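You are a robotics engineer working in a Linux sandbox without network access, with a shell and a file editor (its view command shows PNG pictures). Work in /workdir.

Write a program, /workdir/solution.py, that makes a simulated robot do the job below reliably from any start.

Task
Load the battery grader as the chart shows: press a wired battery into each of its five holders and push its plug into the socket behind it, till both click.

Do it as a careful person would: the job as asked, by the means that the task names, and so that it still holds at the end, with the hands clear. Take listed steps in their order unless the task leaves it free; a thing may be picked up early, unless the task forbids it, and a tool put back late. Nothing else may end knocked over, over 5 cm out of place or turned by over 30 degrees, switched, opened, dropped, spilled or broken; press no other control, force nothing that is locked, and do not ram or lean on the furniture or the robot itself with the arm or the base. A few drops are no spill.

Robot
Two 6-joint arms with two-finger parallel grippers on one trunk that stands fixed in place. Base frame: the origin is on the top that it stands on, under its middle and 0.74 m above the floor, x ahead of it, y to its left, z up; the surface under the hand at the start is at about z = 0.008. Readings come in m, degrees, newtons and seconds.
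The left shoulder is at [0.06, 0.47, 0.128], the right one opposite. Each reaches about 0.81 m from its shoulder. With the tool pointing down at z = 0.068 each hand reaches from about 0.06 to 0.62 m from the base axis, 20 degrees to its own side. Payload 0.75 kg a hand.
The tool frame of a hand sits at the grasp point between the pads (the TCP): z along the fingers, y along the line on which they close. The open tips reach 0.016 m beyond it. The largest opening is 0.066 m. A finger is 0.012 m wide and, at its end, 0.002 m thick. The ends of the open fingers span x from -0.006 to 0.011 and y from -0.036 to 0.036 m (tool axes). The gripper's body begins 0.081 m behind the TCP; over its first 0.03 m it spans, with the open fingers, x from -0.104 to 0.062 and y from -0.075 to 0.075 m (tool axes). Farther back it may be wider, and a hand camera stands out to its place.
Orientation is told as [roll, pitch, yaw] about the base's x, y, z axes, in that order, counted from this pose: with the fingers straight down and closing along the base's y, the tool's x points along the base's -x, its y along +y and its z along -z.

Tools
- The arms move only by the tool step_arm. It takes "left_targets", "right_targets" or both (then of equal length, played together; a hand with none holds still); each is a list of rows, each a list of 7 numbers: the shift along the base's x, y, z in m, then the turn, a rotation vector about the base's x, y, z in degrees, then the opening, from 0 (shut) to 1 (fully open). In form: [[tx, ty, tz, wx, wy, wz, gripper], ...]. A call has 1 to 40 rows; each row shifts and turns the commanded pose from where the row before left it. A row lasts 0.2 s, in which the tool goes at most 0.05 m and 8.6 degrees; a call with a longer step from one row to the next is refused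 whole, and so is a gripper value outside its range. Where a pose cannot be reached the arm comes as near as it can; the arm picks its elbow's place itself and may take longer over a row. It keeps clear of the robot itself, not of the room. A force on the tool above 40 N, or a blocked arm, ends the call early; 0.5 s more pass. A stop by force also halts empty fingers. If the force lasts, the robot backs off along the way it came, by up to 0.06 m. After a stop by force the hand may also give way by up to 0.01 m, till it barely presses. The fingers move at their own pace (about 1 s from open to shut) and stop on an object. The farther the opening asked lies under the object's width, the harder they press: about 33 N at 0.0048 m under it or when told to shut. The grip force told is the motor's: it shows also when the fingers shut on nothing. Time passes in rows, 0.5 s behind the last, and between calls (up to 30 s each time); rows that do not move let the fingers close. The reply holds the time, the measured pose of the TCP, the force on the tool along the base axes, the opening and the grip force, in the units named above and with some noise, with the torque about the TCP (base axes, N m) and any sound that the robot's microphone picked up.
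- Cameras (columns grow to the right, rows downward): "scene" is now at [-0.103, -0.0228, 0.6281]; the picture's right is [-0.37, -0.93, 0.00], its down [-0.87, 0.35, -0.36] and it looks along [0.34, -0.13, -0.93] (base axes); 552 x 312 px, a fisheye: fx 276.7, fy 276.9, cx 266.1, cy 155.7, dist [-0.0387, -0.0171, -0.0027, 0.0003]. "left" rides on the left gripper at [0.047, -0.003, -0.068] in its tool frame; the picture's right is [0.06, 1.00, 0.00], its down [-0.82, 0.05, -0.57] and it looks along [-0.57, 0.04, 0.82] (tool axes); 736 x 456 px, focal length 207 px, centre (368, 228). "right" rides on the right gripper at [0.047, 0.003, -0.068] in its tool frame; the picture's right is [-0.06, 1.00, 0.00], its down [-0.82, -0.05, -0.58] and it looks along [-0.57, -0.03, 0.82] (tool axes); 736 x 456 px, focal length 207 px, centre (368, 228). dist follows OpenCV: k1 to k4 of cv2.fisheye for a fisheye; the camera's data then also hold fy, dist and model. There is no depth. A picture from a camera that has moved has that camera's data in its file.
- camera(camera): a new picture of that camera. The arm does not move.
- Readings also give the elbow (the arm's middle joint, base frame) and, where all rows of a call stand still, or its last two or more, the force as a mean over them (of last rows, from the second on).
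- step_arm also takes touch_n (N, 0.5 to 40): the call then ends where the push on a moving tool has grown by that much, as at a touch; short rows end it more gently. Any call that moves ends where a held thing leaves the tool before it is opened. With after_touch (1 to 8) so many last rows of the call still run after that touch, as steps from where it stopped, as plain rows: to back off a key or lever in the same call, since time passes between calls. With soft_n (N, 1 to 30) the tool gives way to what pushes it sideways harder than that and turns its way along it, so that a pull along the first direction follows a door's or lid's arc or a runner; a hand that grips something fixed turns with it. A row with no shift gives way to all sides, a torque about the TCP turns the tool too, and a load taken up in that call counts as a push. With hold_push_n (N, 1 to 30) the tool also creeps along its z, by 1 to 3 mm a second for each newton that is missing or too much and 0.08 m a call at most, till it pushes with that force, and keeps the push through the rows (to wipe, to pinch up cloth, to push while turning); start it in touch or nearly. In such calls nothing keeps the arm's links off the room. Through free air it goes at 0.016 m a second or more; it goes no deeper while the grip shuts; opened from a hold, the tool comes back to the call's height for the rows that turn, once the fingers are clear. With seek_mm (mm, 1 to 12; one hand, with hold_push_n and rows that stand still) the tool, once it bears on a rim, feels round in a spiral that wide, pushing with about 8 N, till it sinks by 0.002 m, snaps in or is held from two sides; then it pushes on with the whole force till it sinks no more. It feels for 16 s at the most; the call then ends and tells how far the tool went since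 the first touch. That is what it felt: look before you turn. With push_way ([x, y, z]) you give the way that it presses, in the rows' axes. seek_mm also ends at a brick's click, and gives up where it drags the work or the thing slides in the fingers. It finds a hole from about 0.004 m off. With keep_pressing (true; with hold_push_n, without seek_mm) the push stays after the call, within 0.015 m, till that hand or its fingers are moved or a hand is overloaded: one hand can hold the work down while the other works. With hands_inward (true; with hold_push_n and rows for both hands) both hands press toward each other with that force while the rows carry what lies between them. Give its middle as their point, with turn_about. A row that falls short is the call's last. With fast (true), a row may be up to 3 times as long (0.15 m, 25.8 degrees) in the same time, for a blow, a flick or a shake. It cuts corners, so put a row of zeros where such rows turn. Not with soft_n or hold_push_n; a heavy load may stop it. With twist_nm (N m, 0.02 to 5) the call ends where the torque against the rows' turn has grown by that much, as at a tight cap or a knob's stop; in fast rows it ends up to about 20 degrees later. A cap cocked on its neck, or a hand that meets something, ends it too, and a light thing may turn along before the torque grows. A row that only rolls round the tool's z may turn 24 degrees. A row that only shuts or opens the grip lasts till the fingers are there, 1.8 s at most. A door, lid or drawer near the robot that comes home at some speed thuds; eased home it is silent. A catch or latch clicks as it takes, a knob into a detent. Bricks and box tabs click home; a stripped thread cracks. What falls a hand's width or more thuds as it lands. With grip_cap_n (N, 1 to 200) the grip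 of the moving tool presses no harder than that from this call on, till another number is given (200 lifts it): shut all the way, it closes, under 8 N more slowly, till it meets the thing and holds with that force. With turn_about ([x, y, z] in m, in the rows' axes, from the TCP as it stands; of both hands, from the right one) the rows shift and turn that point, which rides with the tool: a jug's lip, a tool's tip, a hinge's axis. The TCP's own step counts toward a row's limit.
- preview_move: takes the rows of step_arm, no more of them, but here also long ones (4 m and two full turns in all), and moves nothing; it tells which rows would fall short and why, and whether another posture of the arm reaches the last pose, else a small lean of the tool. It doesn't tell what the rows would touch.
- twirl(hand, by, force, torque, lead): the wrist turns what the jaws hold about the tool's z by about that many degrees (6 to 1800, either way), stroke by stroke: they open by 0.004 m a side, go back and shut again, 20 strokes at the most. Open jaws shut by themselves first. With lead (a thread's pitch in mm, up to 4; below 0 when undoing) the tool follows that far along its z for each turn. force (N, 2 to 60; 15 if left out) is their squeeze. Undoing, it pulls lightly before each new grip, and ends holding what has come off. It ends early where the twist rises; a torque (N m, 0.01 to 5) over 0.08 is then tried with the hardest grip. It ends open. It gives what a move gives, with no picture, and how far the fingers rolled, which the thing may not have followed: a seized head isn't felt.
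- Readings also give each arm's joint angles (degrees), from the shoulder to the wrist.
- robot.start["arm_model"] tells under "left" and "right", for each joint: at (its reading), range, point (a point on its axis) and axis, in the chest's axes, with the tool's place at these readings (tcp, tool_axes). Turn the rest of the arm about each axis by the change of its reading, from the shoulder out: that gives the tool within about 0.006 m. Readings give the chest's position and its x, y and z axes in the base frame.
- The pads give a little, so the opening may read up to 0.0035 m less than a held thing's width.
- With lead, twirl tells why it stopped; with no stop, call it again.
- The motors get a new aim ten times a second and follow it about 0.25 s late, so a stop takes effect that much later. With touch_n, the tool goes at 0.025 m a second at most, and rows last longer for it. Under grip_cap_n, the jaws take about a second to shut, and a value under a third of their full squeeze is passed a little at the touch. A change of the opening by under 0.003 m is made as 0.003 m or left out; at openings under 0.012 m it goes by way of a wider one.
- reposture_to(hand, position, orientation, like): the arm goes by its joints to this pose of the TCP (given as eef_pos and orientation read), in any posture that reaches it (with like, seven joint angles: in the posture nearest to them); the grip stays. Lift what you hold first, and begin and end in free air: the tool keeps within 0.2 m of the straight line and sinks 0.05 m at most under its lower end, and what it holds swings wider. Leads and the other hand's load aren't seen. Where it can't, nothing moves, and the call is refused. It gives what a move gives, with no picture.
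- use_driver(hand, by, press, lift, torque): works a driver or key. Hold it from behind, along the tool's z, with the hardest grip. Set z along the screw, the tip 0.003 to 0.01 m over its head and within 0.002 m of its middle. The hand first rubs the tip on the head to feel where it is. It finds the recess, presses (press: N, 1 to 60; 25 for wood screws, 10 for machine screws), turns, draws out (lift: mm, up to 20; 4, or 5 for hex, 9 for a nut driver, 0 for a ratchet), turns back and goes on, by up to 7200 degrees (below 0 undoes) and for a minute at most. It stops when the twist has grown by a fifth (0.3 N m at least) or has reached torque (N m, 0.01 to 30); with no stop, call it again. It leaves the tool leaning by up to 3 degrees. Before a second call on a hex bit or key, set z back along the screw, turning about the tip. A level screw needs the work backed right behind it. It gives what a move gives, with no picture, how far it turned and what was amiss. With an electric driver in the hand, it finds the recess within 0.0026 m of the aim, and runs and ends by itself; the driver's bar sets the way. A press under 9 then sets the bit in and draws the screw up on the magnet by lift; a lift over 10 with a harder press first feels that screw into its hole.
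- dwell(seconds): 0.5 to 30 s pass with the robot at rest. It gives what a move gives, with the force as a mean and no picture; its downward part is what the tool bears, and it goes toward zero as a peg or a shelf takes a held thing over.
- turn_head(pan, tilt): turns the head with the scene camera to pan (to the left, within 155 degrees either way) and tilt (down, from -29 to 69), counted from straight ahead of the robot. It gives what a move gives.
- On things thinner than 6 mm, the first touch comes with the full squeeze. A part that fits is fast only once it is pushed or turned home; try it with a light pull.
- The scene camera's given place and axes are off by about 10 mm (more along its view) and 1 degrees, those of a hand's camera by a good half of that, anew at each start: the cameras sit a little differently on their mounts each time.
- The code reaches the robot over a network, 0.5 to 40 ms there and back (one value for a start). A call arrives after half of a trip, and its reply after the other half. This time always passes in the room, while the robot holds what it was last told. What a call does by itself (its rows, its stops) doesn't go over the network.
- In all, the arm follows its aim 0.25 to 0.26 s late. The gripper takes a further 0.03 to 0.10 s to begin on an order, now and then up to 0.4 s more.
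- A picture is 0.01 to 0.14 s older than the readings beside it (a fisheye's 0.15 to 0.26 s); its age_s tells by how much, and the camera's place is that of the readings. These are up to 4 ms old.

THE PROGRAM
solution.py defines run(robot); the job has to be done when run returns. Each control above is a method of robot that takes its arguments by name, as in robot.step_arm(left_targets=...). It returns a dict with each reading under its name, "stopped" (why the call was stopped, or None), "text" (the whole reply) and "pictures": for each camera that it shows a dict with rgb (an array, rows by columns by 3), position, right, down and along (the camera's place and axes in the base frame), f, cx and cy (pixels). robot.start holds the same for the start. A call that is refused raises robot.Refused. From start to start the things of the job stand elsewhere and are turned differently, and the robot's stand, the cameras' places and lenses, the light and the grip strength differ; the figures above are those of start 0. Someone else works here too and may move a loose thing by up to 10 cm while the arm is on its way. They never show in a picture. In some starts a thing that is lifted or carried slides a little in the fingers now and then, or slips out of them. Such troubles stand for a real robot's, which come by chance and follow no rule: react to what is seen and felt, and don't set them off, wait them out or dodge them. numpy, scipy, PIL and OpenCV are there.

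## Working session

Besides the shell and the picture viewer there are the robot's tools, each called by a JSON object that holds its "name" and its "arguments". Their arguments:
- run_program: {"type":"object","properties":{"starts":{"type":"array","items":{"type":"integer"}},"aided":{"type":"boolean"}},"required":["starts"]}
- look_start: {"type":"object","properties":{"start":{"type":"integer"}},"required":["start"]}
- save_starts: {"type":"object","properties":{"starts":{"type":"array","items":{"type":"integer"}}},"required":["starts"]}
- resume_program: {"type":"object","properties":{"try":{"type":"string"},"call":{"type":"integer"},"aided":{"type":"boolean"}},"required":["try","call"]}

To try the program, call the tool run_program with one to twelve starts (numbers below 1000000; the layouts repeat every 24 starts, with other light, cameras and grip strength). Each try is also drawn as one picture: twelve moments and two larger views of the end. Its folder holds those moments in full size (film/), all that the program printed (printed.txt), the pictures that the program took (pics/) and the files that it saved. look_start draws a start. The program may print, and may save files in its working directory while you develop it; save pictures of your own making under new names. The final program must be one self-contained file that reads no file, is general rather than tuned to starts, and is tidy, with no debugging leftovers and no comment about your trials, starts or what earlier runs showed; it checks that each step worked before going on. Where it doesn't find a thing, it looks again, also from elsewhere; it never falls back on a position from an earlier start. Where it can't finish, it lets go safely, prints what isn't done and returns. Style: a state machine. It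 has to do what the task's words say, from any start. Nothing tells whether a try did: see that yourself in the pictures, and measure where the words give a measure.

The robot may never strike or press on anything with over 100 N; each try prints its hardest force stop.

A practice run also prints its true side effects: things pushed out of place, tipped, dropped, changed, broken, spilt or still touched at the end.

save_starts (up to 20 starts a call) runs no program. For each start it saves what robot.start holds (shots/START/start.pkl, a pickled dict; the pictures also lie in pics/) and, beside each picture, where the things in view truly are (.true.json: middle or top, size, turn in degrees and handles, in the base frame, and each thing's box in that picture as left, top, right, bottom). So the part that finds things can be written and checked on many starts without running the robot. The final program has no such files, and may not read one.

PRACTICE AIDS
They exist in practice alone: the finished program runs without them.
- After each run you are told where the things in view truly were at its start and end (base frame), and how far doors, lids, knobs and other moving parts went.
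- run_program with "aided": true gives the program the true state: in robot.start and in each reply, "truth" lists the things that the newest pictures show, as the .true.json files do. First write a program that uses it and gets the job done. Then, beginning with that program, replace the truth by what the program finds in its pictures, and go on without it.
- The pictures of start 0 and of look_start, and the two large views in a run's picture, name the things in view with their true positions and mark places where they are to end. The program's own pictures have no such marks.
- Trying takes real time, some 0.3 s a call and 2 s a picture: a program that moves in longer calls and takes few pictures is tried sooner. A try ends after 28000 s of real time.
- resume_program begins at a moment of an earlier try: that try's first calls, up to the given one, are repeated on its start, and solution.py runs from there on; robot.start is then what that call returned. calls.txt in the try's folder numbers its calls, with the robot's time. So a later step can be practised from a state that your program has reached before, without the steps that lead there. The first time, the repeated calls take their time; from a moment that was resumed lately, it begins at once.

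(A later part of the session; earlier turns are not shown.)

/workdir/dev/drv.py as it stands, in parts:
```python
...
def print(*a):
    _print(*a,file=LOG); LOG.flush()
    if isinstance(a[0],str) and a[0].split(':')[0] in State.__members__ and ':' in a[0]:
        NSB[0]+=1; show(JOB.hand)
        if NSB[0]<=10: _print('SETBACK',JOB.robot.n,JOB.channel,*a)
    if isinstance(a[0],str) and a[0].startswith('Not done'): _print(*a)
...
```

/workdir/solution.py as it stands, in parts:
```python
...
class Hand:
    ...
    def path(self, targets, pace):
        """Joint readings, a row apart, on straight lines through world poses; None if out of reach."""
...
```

{"name": "run_program", "arguments": {"starts": [600086,600087,600090,600091,600092,600093,600094,600095]}}

```text
start 600086: the program ran to its end; ended at 896 s after 850 calls; force stops 0; side effects: none; picture: runs/133_start600086/film.png
truly, at the start (base frame, m): red battery lead middle [0.306, 0.42, 0.003]; wired battery middle [0.229, 0.389, 0.009], turned -75.0 degrees; white lead plug middle [0.36, 0.391, 0.004], turned -119.0 degrees; red battery lead middle [0.206, 0.241, 0.003]; wired battery middle [0.108, 0.261, 0.009], turned -96.0 degrees; white lead plug middle [0.286, 0.242, 0.005], turned -97.0 degrees; red battery lead middle [0.304, 0.235, 0.005]; wired battery middle [0.229, 0.239, 0.011], turned -102.0 degrees; white lead plug middle [0.36, 0.237, 0.004], turned -69.0 degrees; red battery lead middle [0.301, -0.339, 0.003]; wired battery middle [0.215, -0.288, 0.009], turned -115.0 degrees; white lead plug middle [0.377, -0.365, 0.004], turned -115.0 degrees; red battery lead middle [0.291, -0.452, 0.003]; wired battery middle [0.204, -0.503, 0.009], turned -65.0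 degrees; white lead plug middle [0.366, -0.426, 0.004], turned -65.0 degrees; loading chart middle [0.601, -0.125, 0.133], turned -90.0 degrees
truly, at the end (base frame, m): red battery lead middle [0.35, 0.005, 0.025]; wired battery middle [0.279, -0.014, 0.021], turned -90.0 degrees; white lead plug middle [0.4, -0.014, 0.034], turned -90.0 degrees; red battery lead middle [0.354, -0.096, 0.021]; wired battery middle [0.28, -0.08, 0.021], turned -90.0 degrees; white lead plug middle [0.4, -0.08, 0.034], turned -90.0 degrees; red battery lead middle [0.352, 0.062, 0.023]; wired battery middle [0.281, 0.052, 0.021], turned -90.0 degrees; white lead plug middle [0.4, 0.052, 0.034], turned -90.0 degrees; red battery lead middle [0.351, -0.164, 0.023]; wired battery middle [0.279, -0.146, 0.021], turned -90.0 degrees; white lead plug middle [0.4, -0.146, 0.034], turned -90.0 degrees; red battery lead middle [0.356, -0.2, 0.022]; wired battery middle [0.279, -0.212, 0.021], turned -90.0 degrees; white lead plug middle [0.4, -0.212, 0.034], turned -90.0 degrees

start 600087: the program ran to its end; ended at 905 s after 854 calls; force stops 0; side effects: none; picture: runs/133_start600087/film.png
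truly, at the start (base frame, m): red battery lead middle [0.178, 0.278, 0.003]; wired battery middle [0.09, 0.23, 0.009], turned -66.0 degrees; white lead plug middle [0.254, 0.304, 0.004], turned -66.0 degrees; red battery lead middle [0.326, 0.229, 0.003]; wired battery middle [0.226, 0.236, 0.009], turned -89.0 degrees; white lead plug middle [0.405, 0.24, 0.004], turned -89.0 degrees; red battery lead middle [0.294, 0.202, 0.003]; wired battery middle [0.195, 0.189, 0.009], turned -87.0 degrees; white lead plug middle [0.374, 0.199, 0.004], turned -87.0 degrees; red battery lead middle [0.237, -0.347, 0.003]; wired battery middle [0.142, -0.318, 0.009], turned -102.0 degrees; white lead plug middle [0.317, -0.354, 0.004], turned -102.0 degrees; red battery lead middle [0.433, -0.428, 0.003]; wired battery middle [0.336, -0.405, 0.009], turned -108.0 degrees; loading chart middle [0.61, -0.115, 0.133], turned -93.0 degrees
truly, at the end (base frame, m): red battery lead middle [0.352, 0.002, 0.022]; wired battery middle [0.281, -0.014, 0.021], turned -90.0 degrees; white lead plug middle [0.4, -0.014, 0.034], turned -90.0 degrees; red battery lead middle [0.355, 0.037, 0.021]; wired battery middle [0.28, 0.052, 0.021], turned -90.0 degrees; white lead plug middle [0.4, 0.052, 0.034], turned -90.0 degrees; red battery lead middle [0.351, -0.063, 0.021]; wired battery middle [0.28, -0.08, 0.021], turned -90.0 degrees; white lead plug middle [0.4, -0.08, 0.034], turned -90.0 degrees; red battery lead middle [0.351, -0.23, 0.023]; wired battery middle [0.279, -0.212, 0.021], turned -90.0 degrees; white lead plug middle [0.4, -0.212, 0.034], turned -90.0 degrees; red battery lead middle [0.355, -0.132, 0.021]; wired battery middle [0.28, -0.146, 0.021], turned -90.0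 degrees; white lead plug middle [0.4, -0.146, 0.034], turned -90.0 degrees
PICK_CELL: the fingers do not get around it
TOUCH_PANEL: the fingers hold the plug too near to its nose

start 600090: the program ran to its end; ended at 831 s after 789 calls; force stops 0; side effects: none; picture: runs/133_start600090/film.png
truly, at the start (base frame, m): red battery lead middle [0.262, 0.335, 0.003]; wired battery middle [0.17, 0.297, 0.009], turned -72.0 degrees; white lead plug middle [0.34, 0.353, 0.004], turned -72.0 degrees; red battery lead middle [0.364, 0.223, 0.003]; wired battery middle [0.271, 0.259, 0.009], turned -106.0 degrees; white lead plug middle [0.444, 0.211, 0.004], turned -106.0 degrees; red battery lead middle [0.368, 0.23, 0.004]; wired battery middle [0.287, 0.172, 0.009], turned -59.0 degrees; white lead plug middle [0.441, 0.264, 0.004], turned -59.0 degrees; red battery lead middle [0.206, -0.335, 0.003]; wired battery middle [0.107, -0.317, 0.009], turned -95.0 degrees; white lead plug middle [0.286, -0.332, 0.004], turned -95.0 degrees; red battery lead middle [0.355, -0.434, 0.003]; wired battery middle [0.258, -0.459, 0.009], turned -80.0 degrees; white lead plug middle [0.435, -0.429, 0.004], turned -80.0 degrees; loading chart middle [0.614, -0.143, 0.133], turned -92.0 degrees
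truly, at the end (base frame, m): red battery lead middle [0.351, 0.068, 0.021]; wired battery middle [0.279, 0.052, 0.021], turned -90.0 degrees; white lead plug middle [0.4, 0.052, 0.034], turned -90.0 degrees; red battery lead middle [0.356, -0.029, 0.021]; wired battery middle [0.281, -0.014, 0.021], turned -90.0 degrees; white lead plug middle [0.4, -0.014, 0.034], turned -90.0 degrees; red battery lead middle [0.35, -0.063, 0.021]; wired battery middle [0.279, -0.08, 0.021], turned -90.0 degrees; white lead plug middle [0.4, -0.08, 0.034], turned -90.0 degrees; red battery lead middle [0.351, -0.164, 0.022]; wired battery middle [0.28, -0.146, 0.021], turned -90.0 degrees; white lead plug middle [0.4, -0.146, 0.034], turned -90.0 degrees; red battery lead middle [0.355, -0.197, 0.021]; wired battery middle [0.28, -0.212, 0.021], turned -90.0 degrees; white lead plug middle [0.4, -0.212, 0.034], turned -90.0 degrees

start 600091: the program ran to its end; ended at 768 s after 720 calls; force stops 0; side effects: none; picture: runs/133_start600091/film.png
truly, at the start (base frame, m): red battery lead middle [0.414, 0.379, 0.003]; wired battery middle [0.322, 0.339, 0.009], turned -71.0 degrees; red battery lead middle [0.315, 0.269, 0.003]; wired battery middle [0.215, 0.274, 0.009], turned -87.0 degrees; white lead plug middle [0.394, 0.283, 0.004], turned -87.0 degrees; red battery lead middle [0.336, 0.162, 0.003]; wired battery middle [0.242, 0.129, 0.009], turned -75.0 degrees; white lead plug middle [0.415, 0.174, 0.004], turned -75.0 degrees; red battery lead middle [0.188, -0.323, 0.003]; wired battery middle [0.092, -0.295, 0.009], turned -101.0 degrees; white lead plug middle [0.268, -0.329, 0.004], turned -101.0 degrees; red battery lead middle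 [0.359, -0.356, 0.003]; wired battery middle [0.276, -0.411, 0.009], turned -61.0 degrees; white lead plug middle [0.433, -0.325, 0.004], turned -61.0 degrees; loading chart middle [0.61, -0.07, 0.133], turned -90.0 degrees
truly, at the end (base frame, m): red battery lead middle [0.352, 0.068, 0.021]; wired battery middle [0.28, 0.052, 0.021], turned -90.0 degrees; white lead plug middle [0.4, 0.052, 0.034], turned -90.0 degrees; red battery lead middle [0.355, -0.029, 0.021]; wired battery middle [0.279, -0.014, 0.021], turned -90.0 degrees; white lead plug middle [0.4, -0.014, 0.034], turned -90.0 degrees; red battery lead middle [0.351, -0.063, 0.022]; wired battery middle [0.28, -0.08, 0.021], turned -90.0 degrees; white lead plug middle [0.4, -0.08, 0.034], turned -90.0 degrees; red battery lead middle [0.351, -0.164, 0.022]; wired battery middle [0.279, -0.146, 0.021], turned -90.0 degrees; white lead plug middle [0.4, -0.146, 0.034], turned -90.0 degrees; red battery lead middle [0.355, -0.197, 0.021]; wired battery middle [0.28, -0.212, 0.021], turned -90.0 degrees; white lead plug middle [0.4, -0.212, 0.034], turned -90.0 degrees; lanyard box middle [0.65, 0.66, 0.038], turned -92.0 degrees

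start 600092: the program ran to its end; ended at 1022 s after 961 calls; force stops 0; side effects: none; picture: runs/133_start600092/film.png
truly, at the start (base frame, m): red battery lead middle [0.405, 0.294, 0.003]; wired battery middle [0.306, 0.309, 0.009], turned -103.0 degrees; white lead plug middle [0.481, 0.269, 0.004], turned -103.0 degrees; red battery lead middle [0.202, 0.114, 0.003]; wired battery middle [0.102, 0.12, 0.009], turned -88.0 degrees; white lead plug middle [0.281, 0.126, 0.004], turned -88.0 degrees; red battery lead middle [0.298, 0.242, 0.003]; wired battery middle [0.23, 0.239, 0.009], turned -120.0 degrees; white lead plug middle [0.36, 0.238, 0.004], turned -86.0 degrees; red battery lead middle [0.348, -0.39, 0.003]; wired battery middle [0.251, -0.367, 0.009], turned -98.0 degrees; white lead plug middle [0.428, -0.392, 0.004], turned -98.0 degrees; red battery lead middle [0.28, -0.382, 0.008]; wired battery middle [0.185, -0.386, 0.009], turned -122.0 degrees; white lead plug middle [0.359, -0.357, 0.004], turned -90.0 degrees; loading chart middle [0.614, -0.073, 0.133], turned -89.0 degrees
truly, at the end (base frame, m): red battery lead middle [0.352, 0.002, 0.021]; wired battery middle [0.28, -0.014, 0.021], turned -90.0 degrees; white lead plug middle [0.4, -0.014, 0.034], turned -90.0 degrees; red battery lead middle [0.354, -0.095, 0.021]; wired battery middle [0.279, -0.08, 0.021], turned -90.0 degrees; white lead plug middle [0.4, -0.08, 0.034], turned -90.0 degrees; red battery lead middle [0.35, 0.072, 0.025]; wired battery middle [0.279, 0.052, 0.021], turned -90.0 degrees; white lead plug middle [0.4, 0.052, 0.034], turned -90.0 degrees; red battery lead middle [0.351, -0.164, 0.024]; wired battery middle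 [0.28, -0.146, 0.021], turned -90.0 degrees; white lead plug middle [0.4, -0.146, 0.034], turned -90.0 degrees; red battery lead middle [0.349, -0.2, 0.023]; wired battery middle [0.28, -0.212, 0.021], turned -90.0 degrees; lanyard box middle [0.65, 0.66, 0.038], turned -92.0 degrees
TOUCH_PANEL: the plug does not get to the panel
TOUCH_PANEL: the fingers hold the plug too near to its nose

start 600093: the program ran to its end; ended at 899 s after 864 calls; force stops 0; side effects: none; picture: runs/133_start600093/film.png
truly, at the start (base frame, m): wired battery middle [-0.055, 0.268, 0.009], turned -74.0 degrees; red battery lead middle [0.113, 0.309, 0.003]; wired battery middle [0.02, 0.347, 0.009], turned -107.0 degrees; white lead plug middle [0.192, 0.296, 0.004], turned -107.0 degrees; wired battery middle [-0.016, 0.163, 0.009], turned -72.0 degrees; white lead plug middle [0.154, 0.218, 0.004], turned -72.0 degrees; red battery lead middle [0.068, -0.219, 0.003]; wired battery middle [-0.02, -0.171, 0.009], turned -114.0 degrees; white lead plug middle [0.145, -0.243, 0.004], turned -114.0 degrees; red battery lead middle [0.126, -0.265, 0.003]; wired battery middle [0.027, -0.26, 0.009], turned -88.0 degrees; white lead plug middle [0.206, -0.255, 0.004], turned -88.0 degrees; loading chart middle [0.453, -0.012, 0.133], turned -90.0 degrees
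truly, at the end (base frame, m): red battery lead middle [0.201, 0.053, 0.022]; wired battery middle [0.131, 0.036, 0.021], turned -90.0 degrees; white lead plug middle [0.25, 0.036, 0.034], turned -90.0 degrees; red battery lead middle [0.204, 0.086, 0.02]; wired battery middle [0.131, 0.102, 0.021], turned -90.0 degrees; white lead plug middle [0.25, 0.102, 0.034], turned -90.0 degrees; red battery lead middle [0.201, -0.013, 0.022]; wired battery middle [0.13, -0.03, 0.021], turned -90.0 degrees; white lead plug middle [0.25, -0.03, 0.034], turned -90.0 degrees; red battery lead middle [0.201, -0.114, 0.023]; wired battery middle [0.131, -0.096, 0.021], turned -90.0 degrees; white lead plug middle [0.249, -0.096, 0.034], turned -90.0 degrees; red battery lead middle [0.203, -0.178, 0.02]; wired battery middle [0.131, -0.162, 0.021], turned -90.0 degrees; white lead plug middle [0.25, -0.162, 0.034], turned -90.0 degrees; lanyard box middle [0.5, 0.71, 0.038], turned -92.0 degrees
PUSH_PLUG: the plug does not get to its socket

start 600094: the program ran to its end; ended at 829 s after 799 calls; force stops 0; side effects: none; picture: runs/133_start600094/film.png
truly, at the start (base frame, m): red battery lead middle [0.292, 0.378, 0.003]; wired battery middle [0.193, 0.387, 0.009], turned -99.0 degrees; white lead plug middle [0.37, 0.358, 0.004], turned -99.0 degrees; red battery lead middle [0.391, 0.299, 0.003]; wired battery middle [0.293, 0.279, 0.009], turned -73.0 degrees; white lead plug middle [0.464, 0.332, 0.004], turned -73.0 degrees; red battery lead middle [0.254, 0.195, 0.003]; wired battery middle [0.16, 0.161, 0.009], turned -75.0 degrees; white lead plug middle [0.333, 0.207, 0.004], turned -75.0 degrees; red battery lead middle [0.294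, -0.311, 0.003]; wired battery middle [0.194, -0.315, 0.009], turned -83.0 degrees; white lead plug middle [0.372, -0.292, 0.004], turned -83.0 degrees; red battery lead middle [0.354, -0.291, 0.007]; wired battery middle [0.28, -0.306, 0.011], turned -48.0 degrees; white lead plug middle [0.41, -0.309, 0.004], turned -60.0 degrees; loading chart middle [0.658, -0.048, 0.133], turned -91.0 degrees
truly, at the end (base frame, m): red battery lead middle [0.402, 0.118, 0.021]; wired battery middle [0.329, 0.102, 0.021], turned -90.0 degrees; white lead plug middle [0.45, 0.102, 0.034], turned -89.0 degrees; red battery lead middle [0.404, 0.021, 0.022]; wired battery middle [0.33, 0.036, 0.021], turned -90.0 degrees; white lead plug middle [0.45, 0.036, 0.034], turned -89.0 degrees; red battery lead middle [0.401, -0.013, 0.021]; wired battery middle [0.329, -0.03, 0.021], turned -90.0 degrees; white lead plug middle [0.45, -0.03, 0.034], turned -90.0 degrees; red battery lead middle [0.4, -0.114, 0.022]; wired battery middle [0.33, -0.096, 0.021], turned -90.0 degrees; white lead plug middle [0.449, -0.096, 0.034], turned -90.0 degrees; red battery lead middle [0.408, -0.155, 0.024]; wired battery middle [0.33, -0.162, 0.021], turned -90.0 degrees; white lead plug middle [0.45, -0.162, 0.034], turned -90.0 degrees
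PICK_PLUG: the fingers do not get around it

start 600095: the program ran to its end; ended at 838 s after 786 calls; force stops 0; side effects: none; picture: runs/133_start600095/film.png
truly, at the start (base frame, m): red battery lead middle [0.484, 0.322, 0.003]; wired battery middle [0.385, 0.34, 0.009], turned -104.0 degrees; white lead plug middle [0.559, 0.296, 0.004], turned -104.0 degrees; red battery lead middle [0.418, 0.192, 0.004]; wired battery middle [0.321, 0.219, 0.009], turned -110.0 degrees; white lead plug middle [0.489, 0.156, 0.004], turned -110.0 degrees; red battery lead middle [0.471, 0.211, 0.003]; wired battery middle [0.387, 0.156, 0.009], turned -62.0 degrees; white lead plug middle [0.545, 0.241, 0.004], turned -62.0 degrees; red battery lead middle [0.294, -0.286, 0.003]; wired battery middle [0.197, -0.261, 0.009], turned -99.0 degrees; white lead plug middle [0.374, -0.289, 0.004], turned -99.0 degrees; red battery lead middle [0.364, -0.429, 0.003]; wired battery middle [0.264, -0.433, 0.009], turned -92.0 degrees; loading chart middle [0.655, -0.092, 0.133], turned -89.0 degrees
truly, at the end (base frame, m): red battery lead middle [0.401, 0.002, 0.021]; wired battery middle [0.329, -0.014, 0.021], turned -90.0 degrees; white lead plug middle [0.45, -0.014, 0.034], turned -90.0 degrees; red battery lead middle [0.401, 0.068, 0.029]; wired battery middle [0.331, 0.052, 0.021], turned -90.0 degrees; white lead plug middle [0.45, 0.052, 0.034], turned -90.0 degrees; red battery lead middle [0.402, -0.063, 0.021]; wired battery middle [0.331, -0.08, 0.021], turned -90.0 degrees; white lead plug middle [0.45, -0.08, 0.034], turned -90.0 degrees; red battery lead middle [0.401, -0.164, 0.023]; wired battery middle [0.329, -0.146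, 0.021], turned -90.0 degrees; white lead plug middle [0.45, -0.146, 0.034], turned -90.0 degrees; red battery lead middle [0.404, -0.197, 0.022]; wired battery middle [0.329, -0.212, 0.021], turned -90.0 degrees; white lead plug middle [0.45, -0.212, 0.034], turned -90.0 degrees
```

View /workdir/runs/133_start600092/film.png

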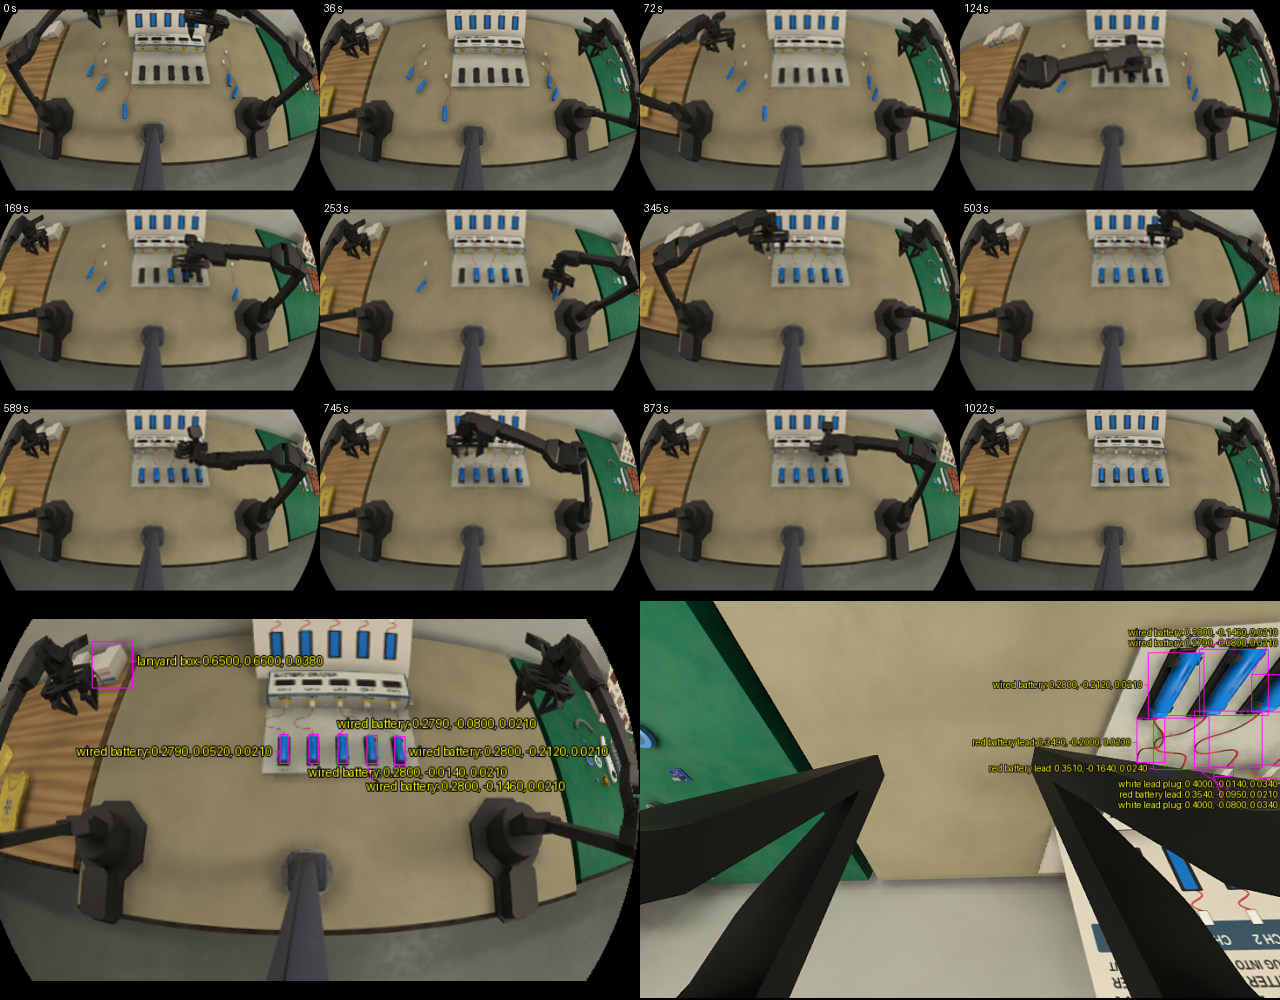

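```bash
cd /workdir && python3 - <<'EOF'
import cv2,numpy as np,glob,os
fs=sorted(glob.glob('runs/133_start600092/pics/*_right.png'),key=lambda f:int(os.path.basename(f).split('_')[0]))[-6:]
print(fs)
ims=[cv2.resize(cv2.imread(f)[40:400,150:590],None,fx=1.4,fy=1.4) for f in fs]
cv2.imwrite('/tmp/m.png',np.vstack([np.hstack(ims[:3]),np.hstack(ims[3:])]))
EOF
sed -n '/def check_plug/,/def reseat_cell/p' solution.py
```

```text
['runs/133_start600092/pics/997_right.png', 'runs/133_start600092/pics/1000_right.png', 'runs/133_start600092/pics/1004_right.png', 'runs/133_start600092/pics/1007_right.png', 'runs/133_start600092/pics/1011_right.png', 'runs/133_start600092/pics/1014_right.png']
    def check_plug(self):
        """See from above that a plug is all the way in its socket. It must have clicked, too."""
        home = socket_pose(self.channel)
        views = self.look_at(home[:3, 3], OVERHEAD)
        need(views, "the socket cannot be looked at")
        gap, score = plug_gap(views, home)
        if score < -5 * len(views):
            self.plugged.discard(self.channel)
            self.clicked.discard(self.channel)
        need(score > 8 * len(views), "the plug is not seen in its socket")
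        self.plugged.add(self.channel)
        if gap > 3 * MM or self.channel not in self.clicked:
            self.plug = shifted(home, x=-gap)
            return State.RESEAT_PLUG
        self.checked.add(self.channel)
        return State.PLAN

    # Setbacks, and the end.

    def reseat_cell(self):
```

View /tmp/m.png

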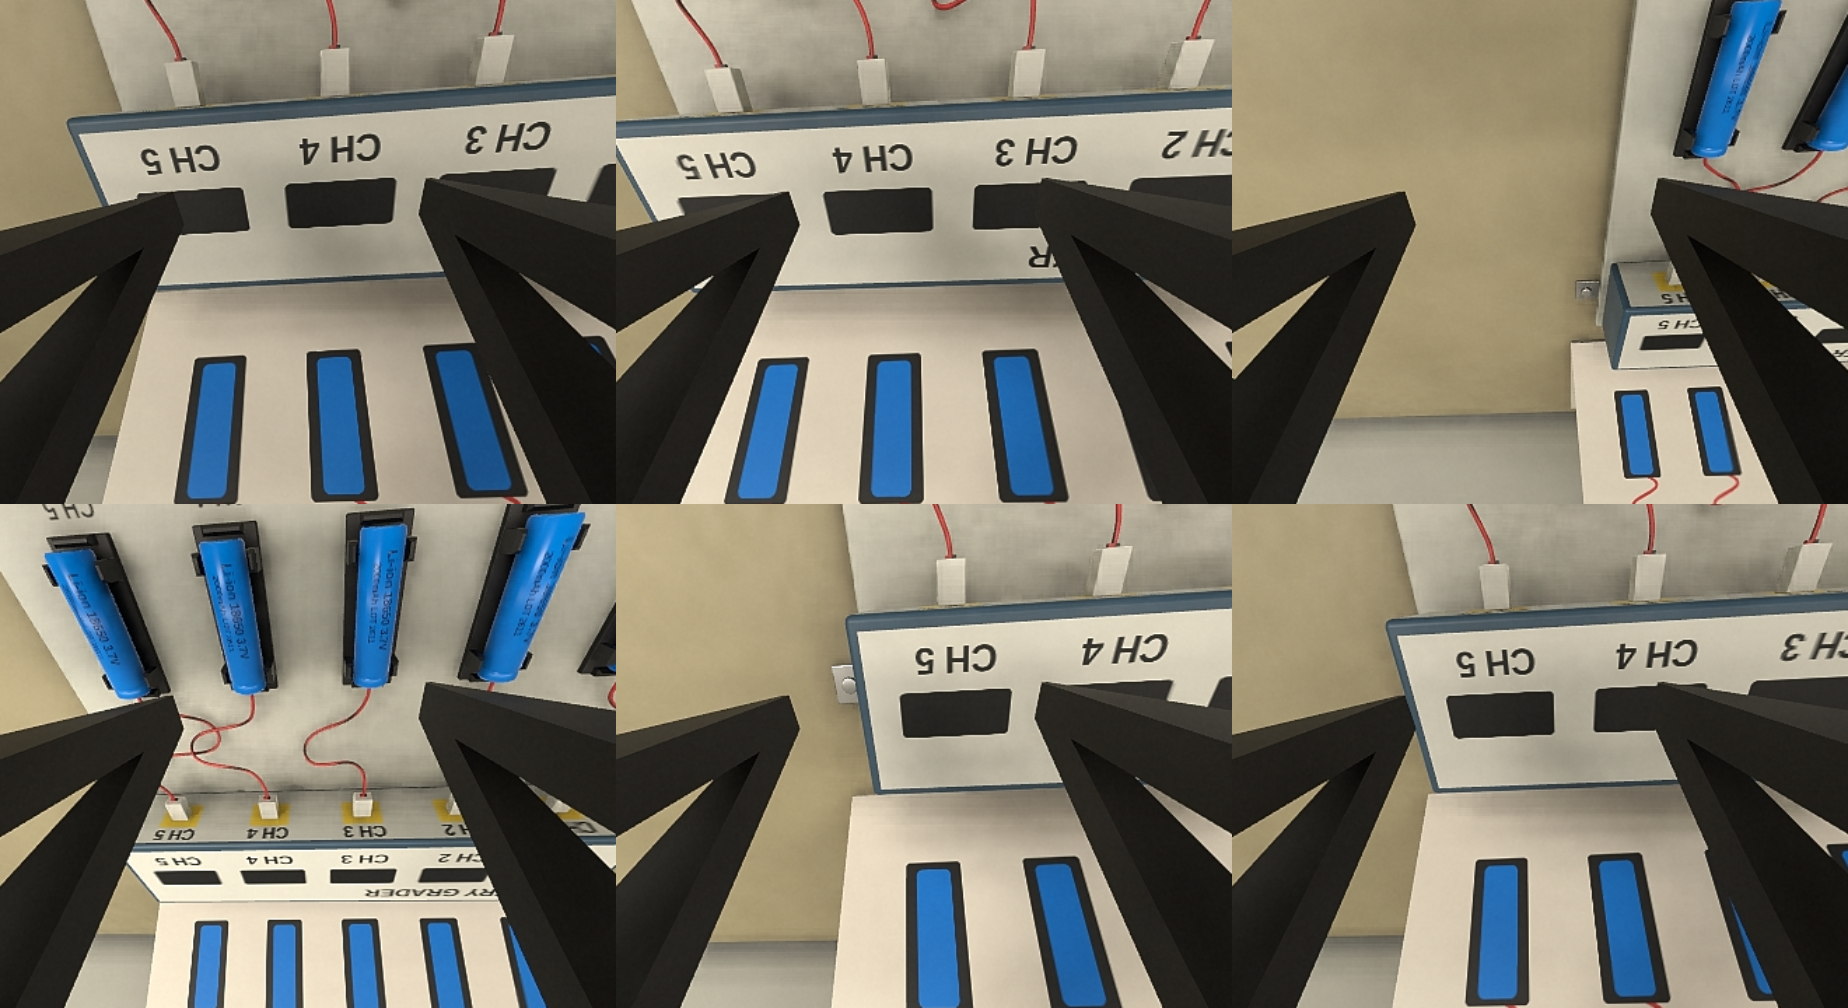

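```bash
cd /workdir && cmp solution.py runs/133_start600095/solution.py && cmp solution.py bak/final_v9.py && echo identical; for d in runs/13[123]_*; do [ -s $d/printed.txt ] && grep -q . $d/printed.txt && echo $d; done | wc -l; cat runs/13[123]_*/printed.txt | sort | uniq -c | sort -rn; grep -n "print(\|open(\|imwrite\|pickle" solution.py
```

```text
identical
13
      7 TOUCH_PANEL: the fingers hold the plug too near to its nose
      4 PICK_PLUG: the plug is no longer where it was
      3 PICK_CELL: the fingers do not get around it
      2 PICK_PLUG: the fingers do not get around it
      1 TOUCH_PANEL: the plug is not seen between the fingers
      1 TOUCH_PANEL: the plug does not get to the panel
      1 RELAY: there is no room for the fingers at the lead
      1 RELAY: the fingers do not get to the lead
      1 PUSH_PLUG: the plug does not get to its socket
      1 PRESS_CELL: the battery did not click into its holder
2127:            print(f"Not done: CH {channel + 1} {lack}.")
2159:            print(f"{state.name}: {trouble}")
```

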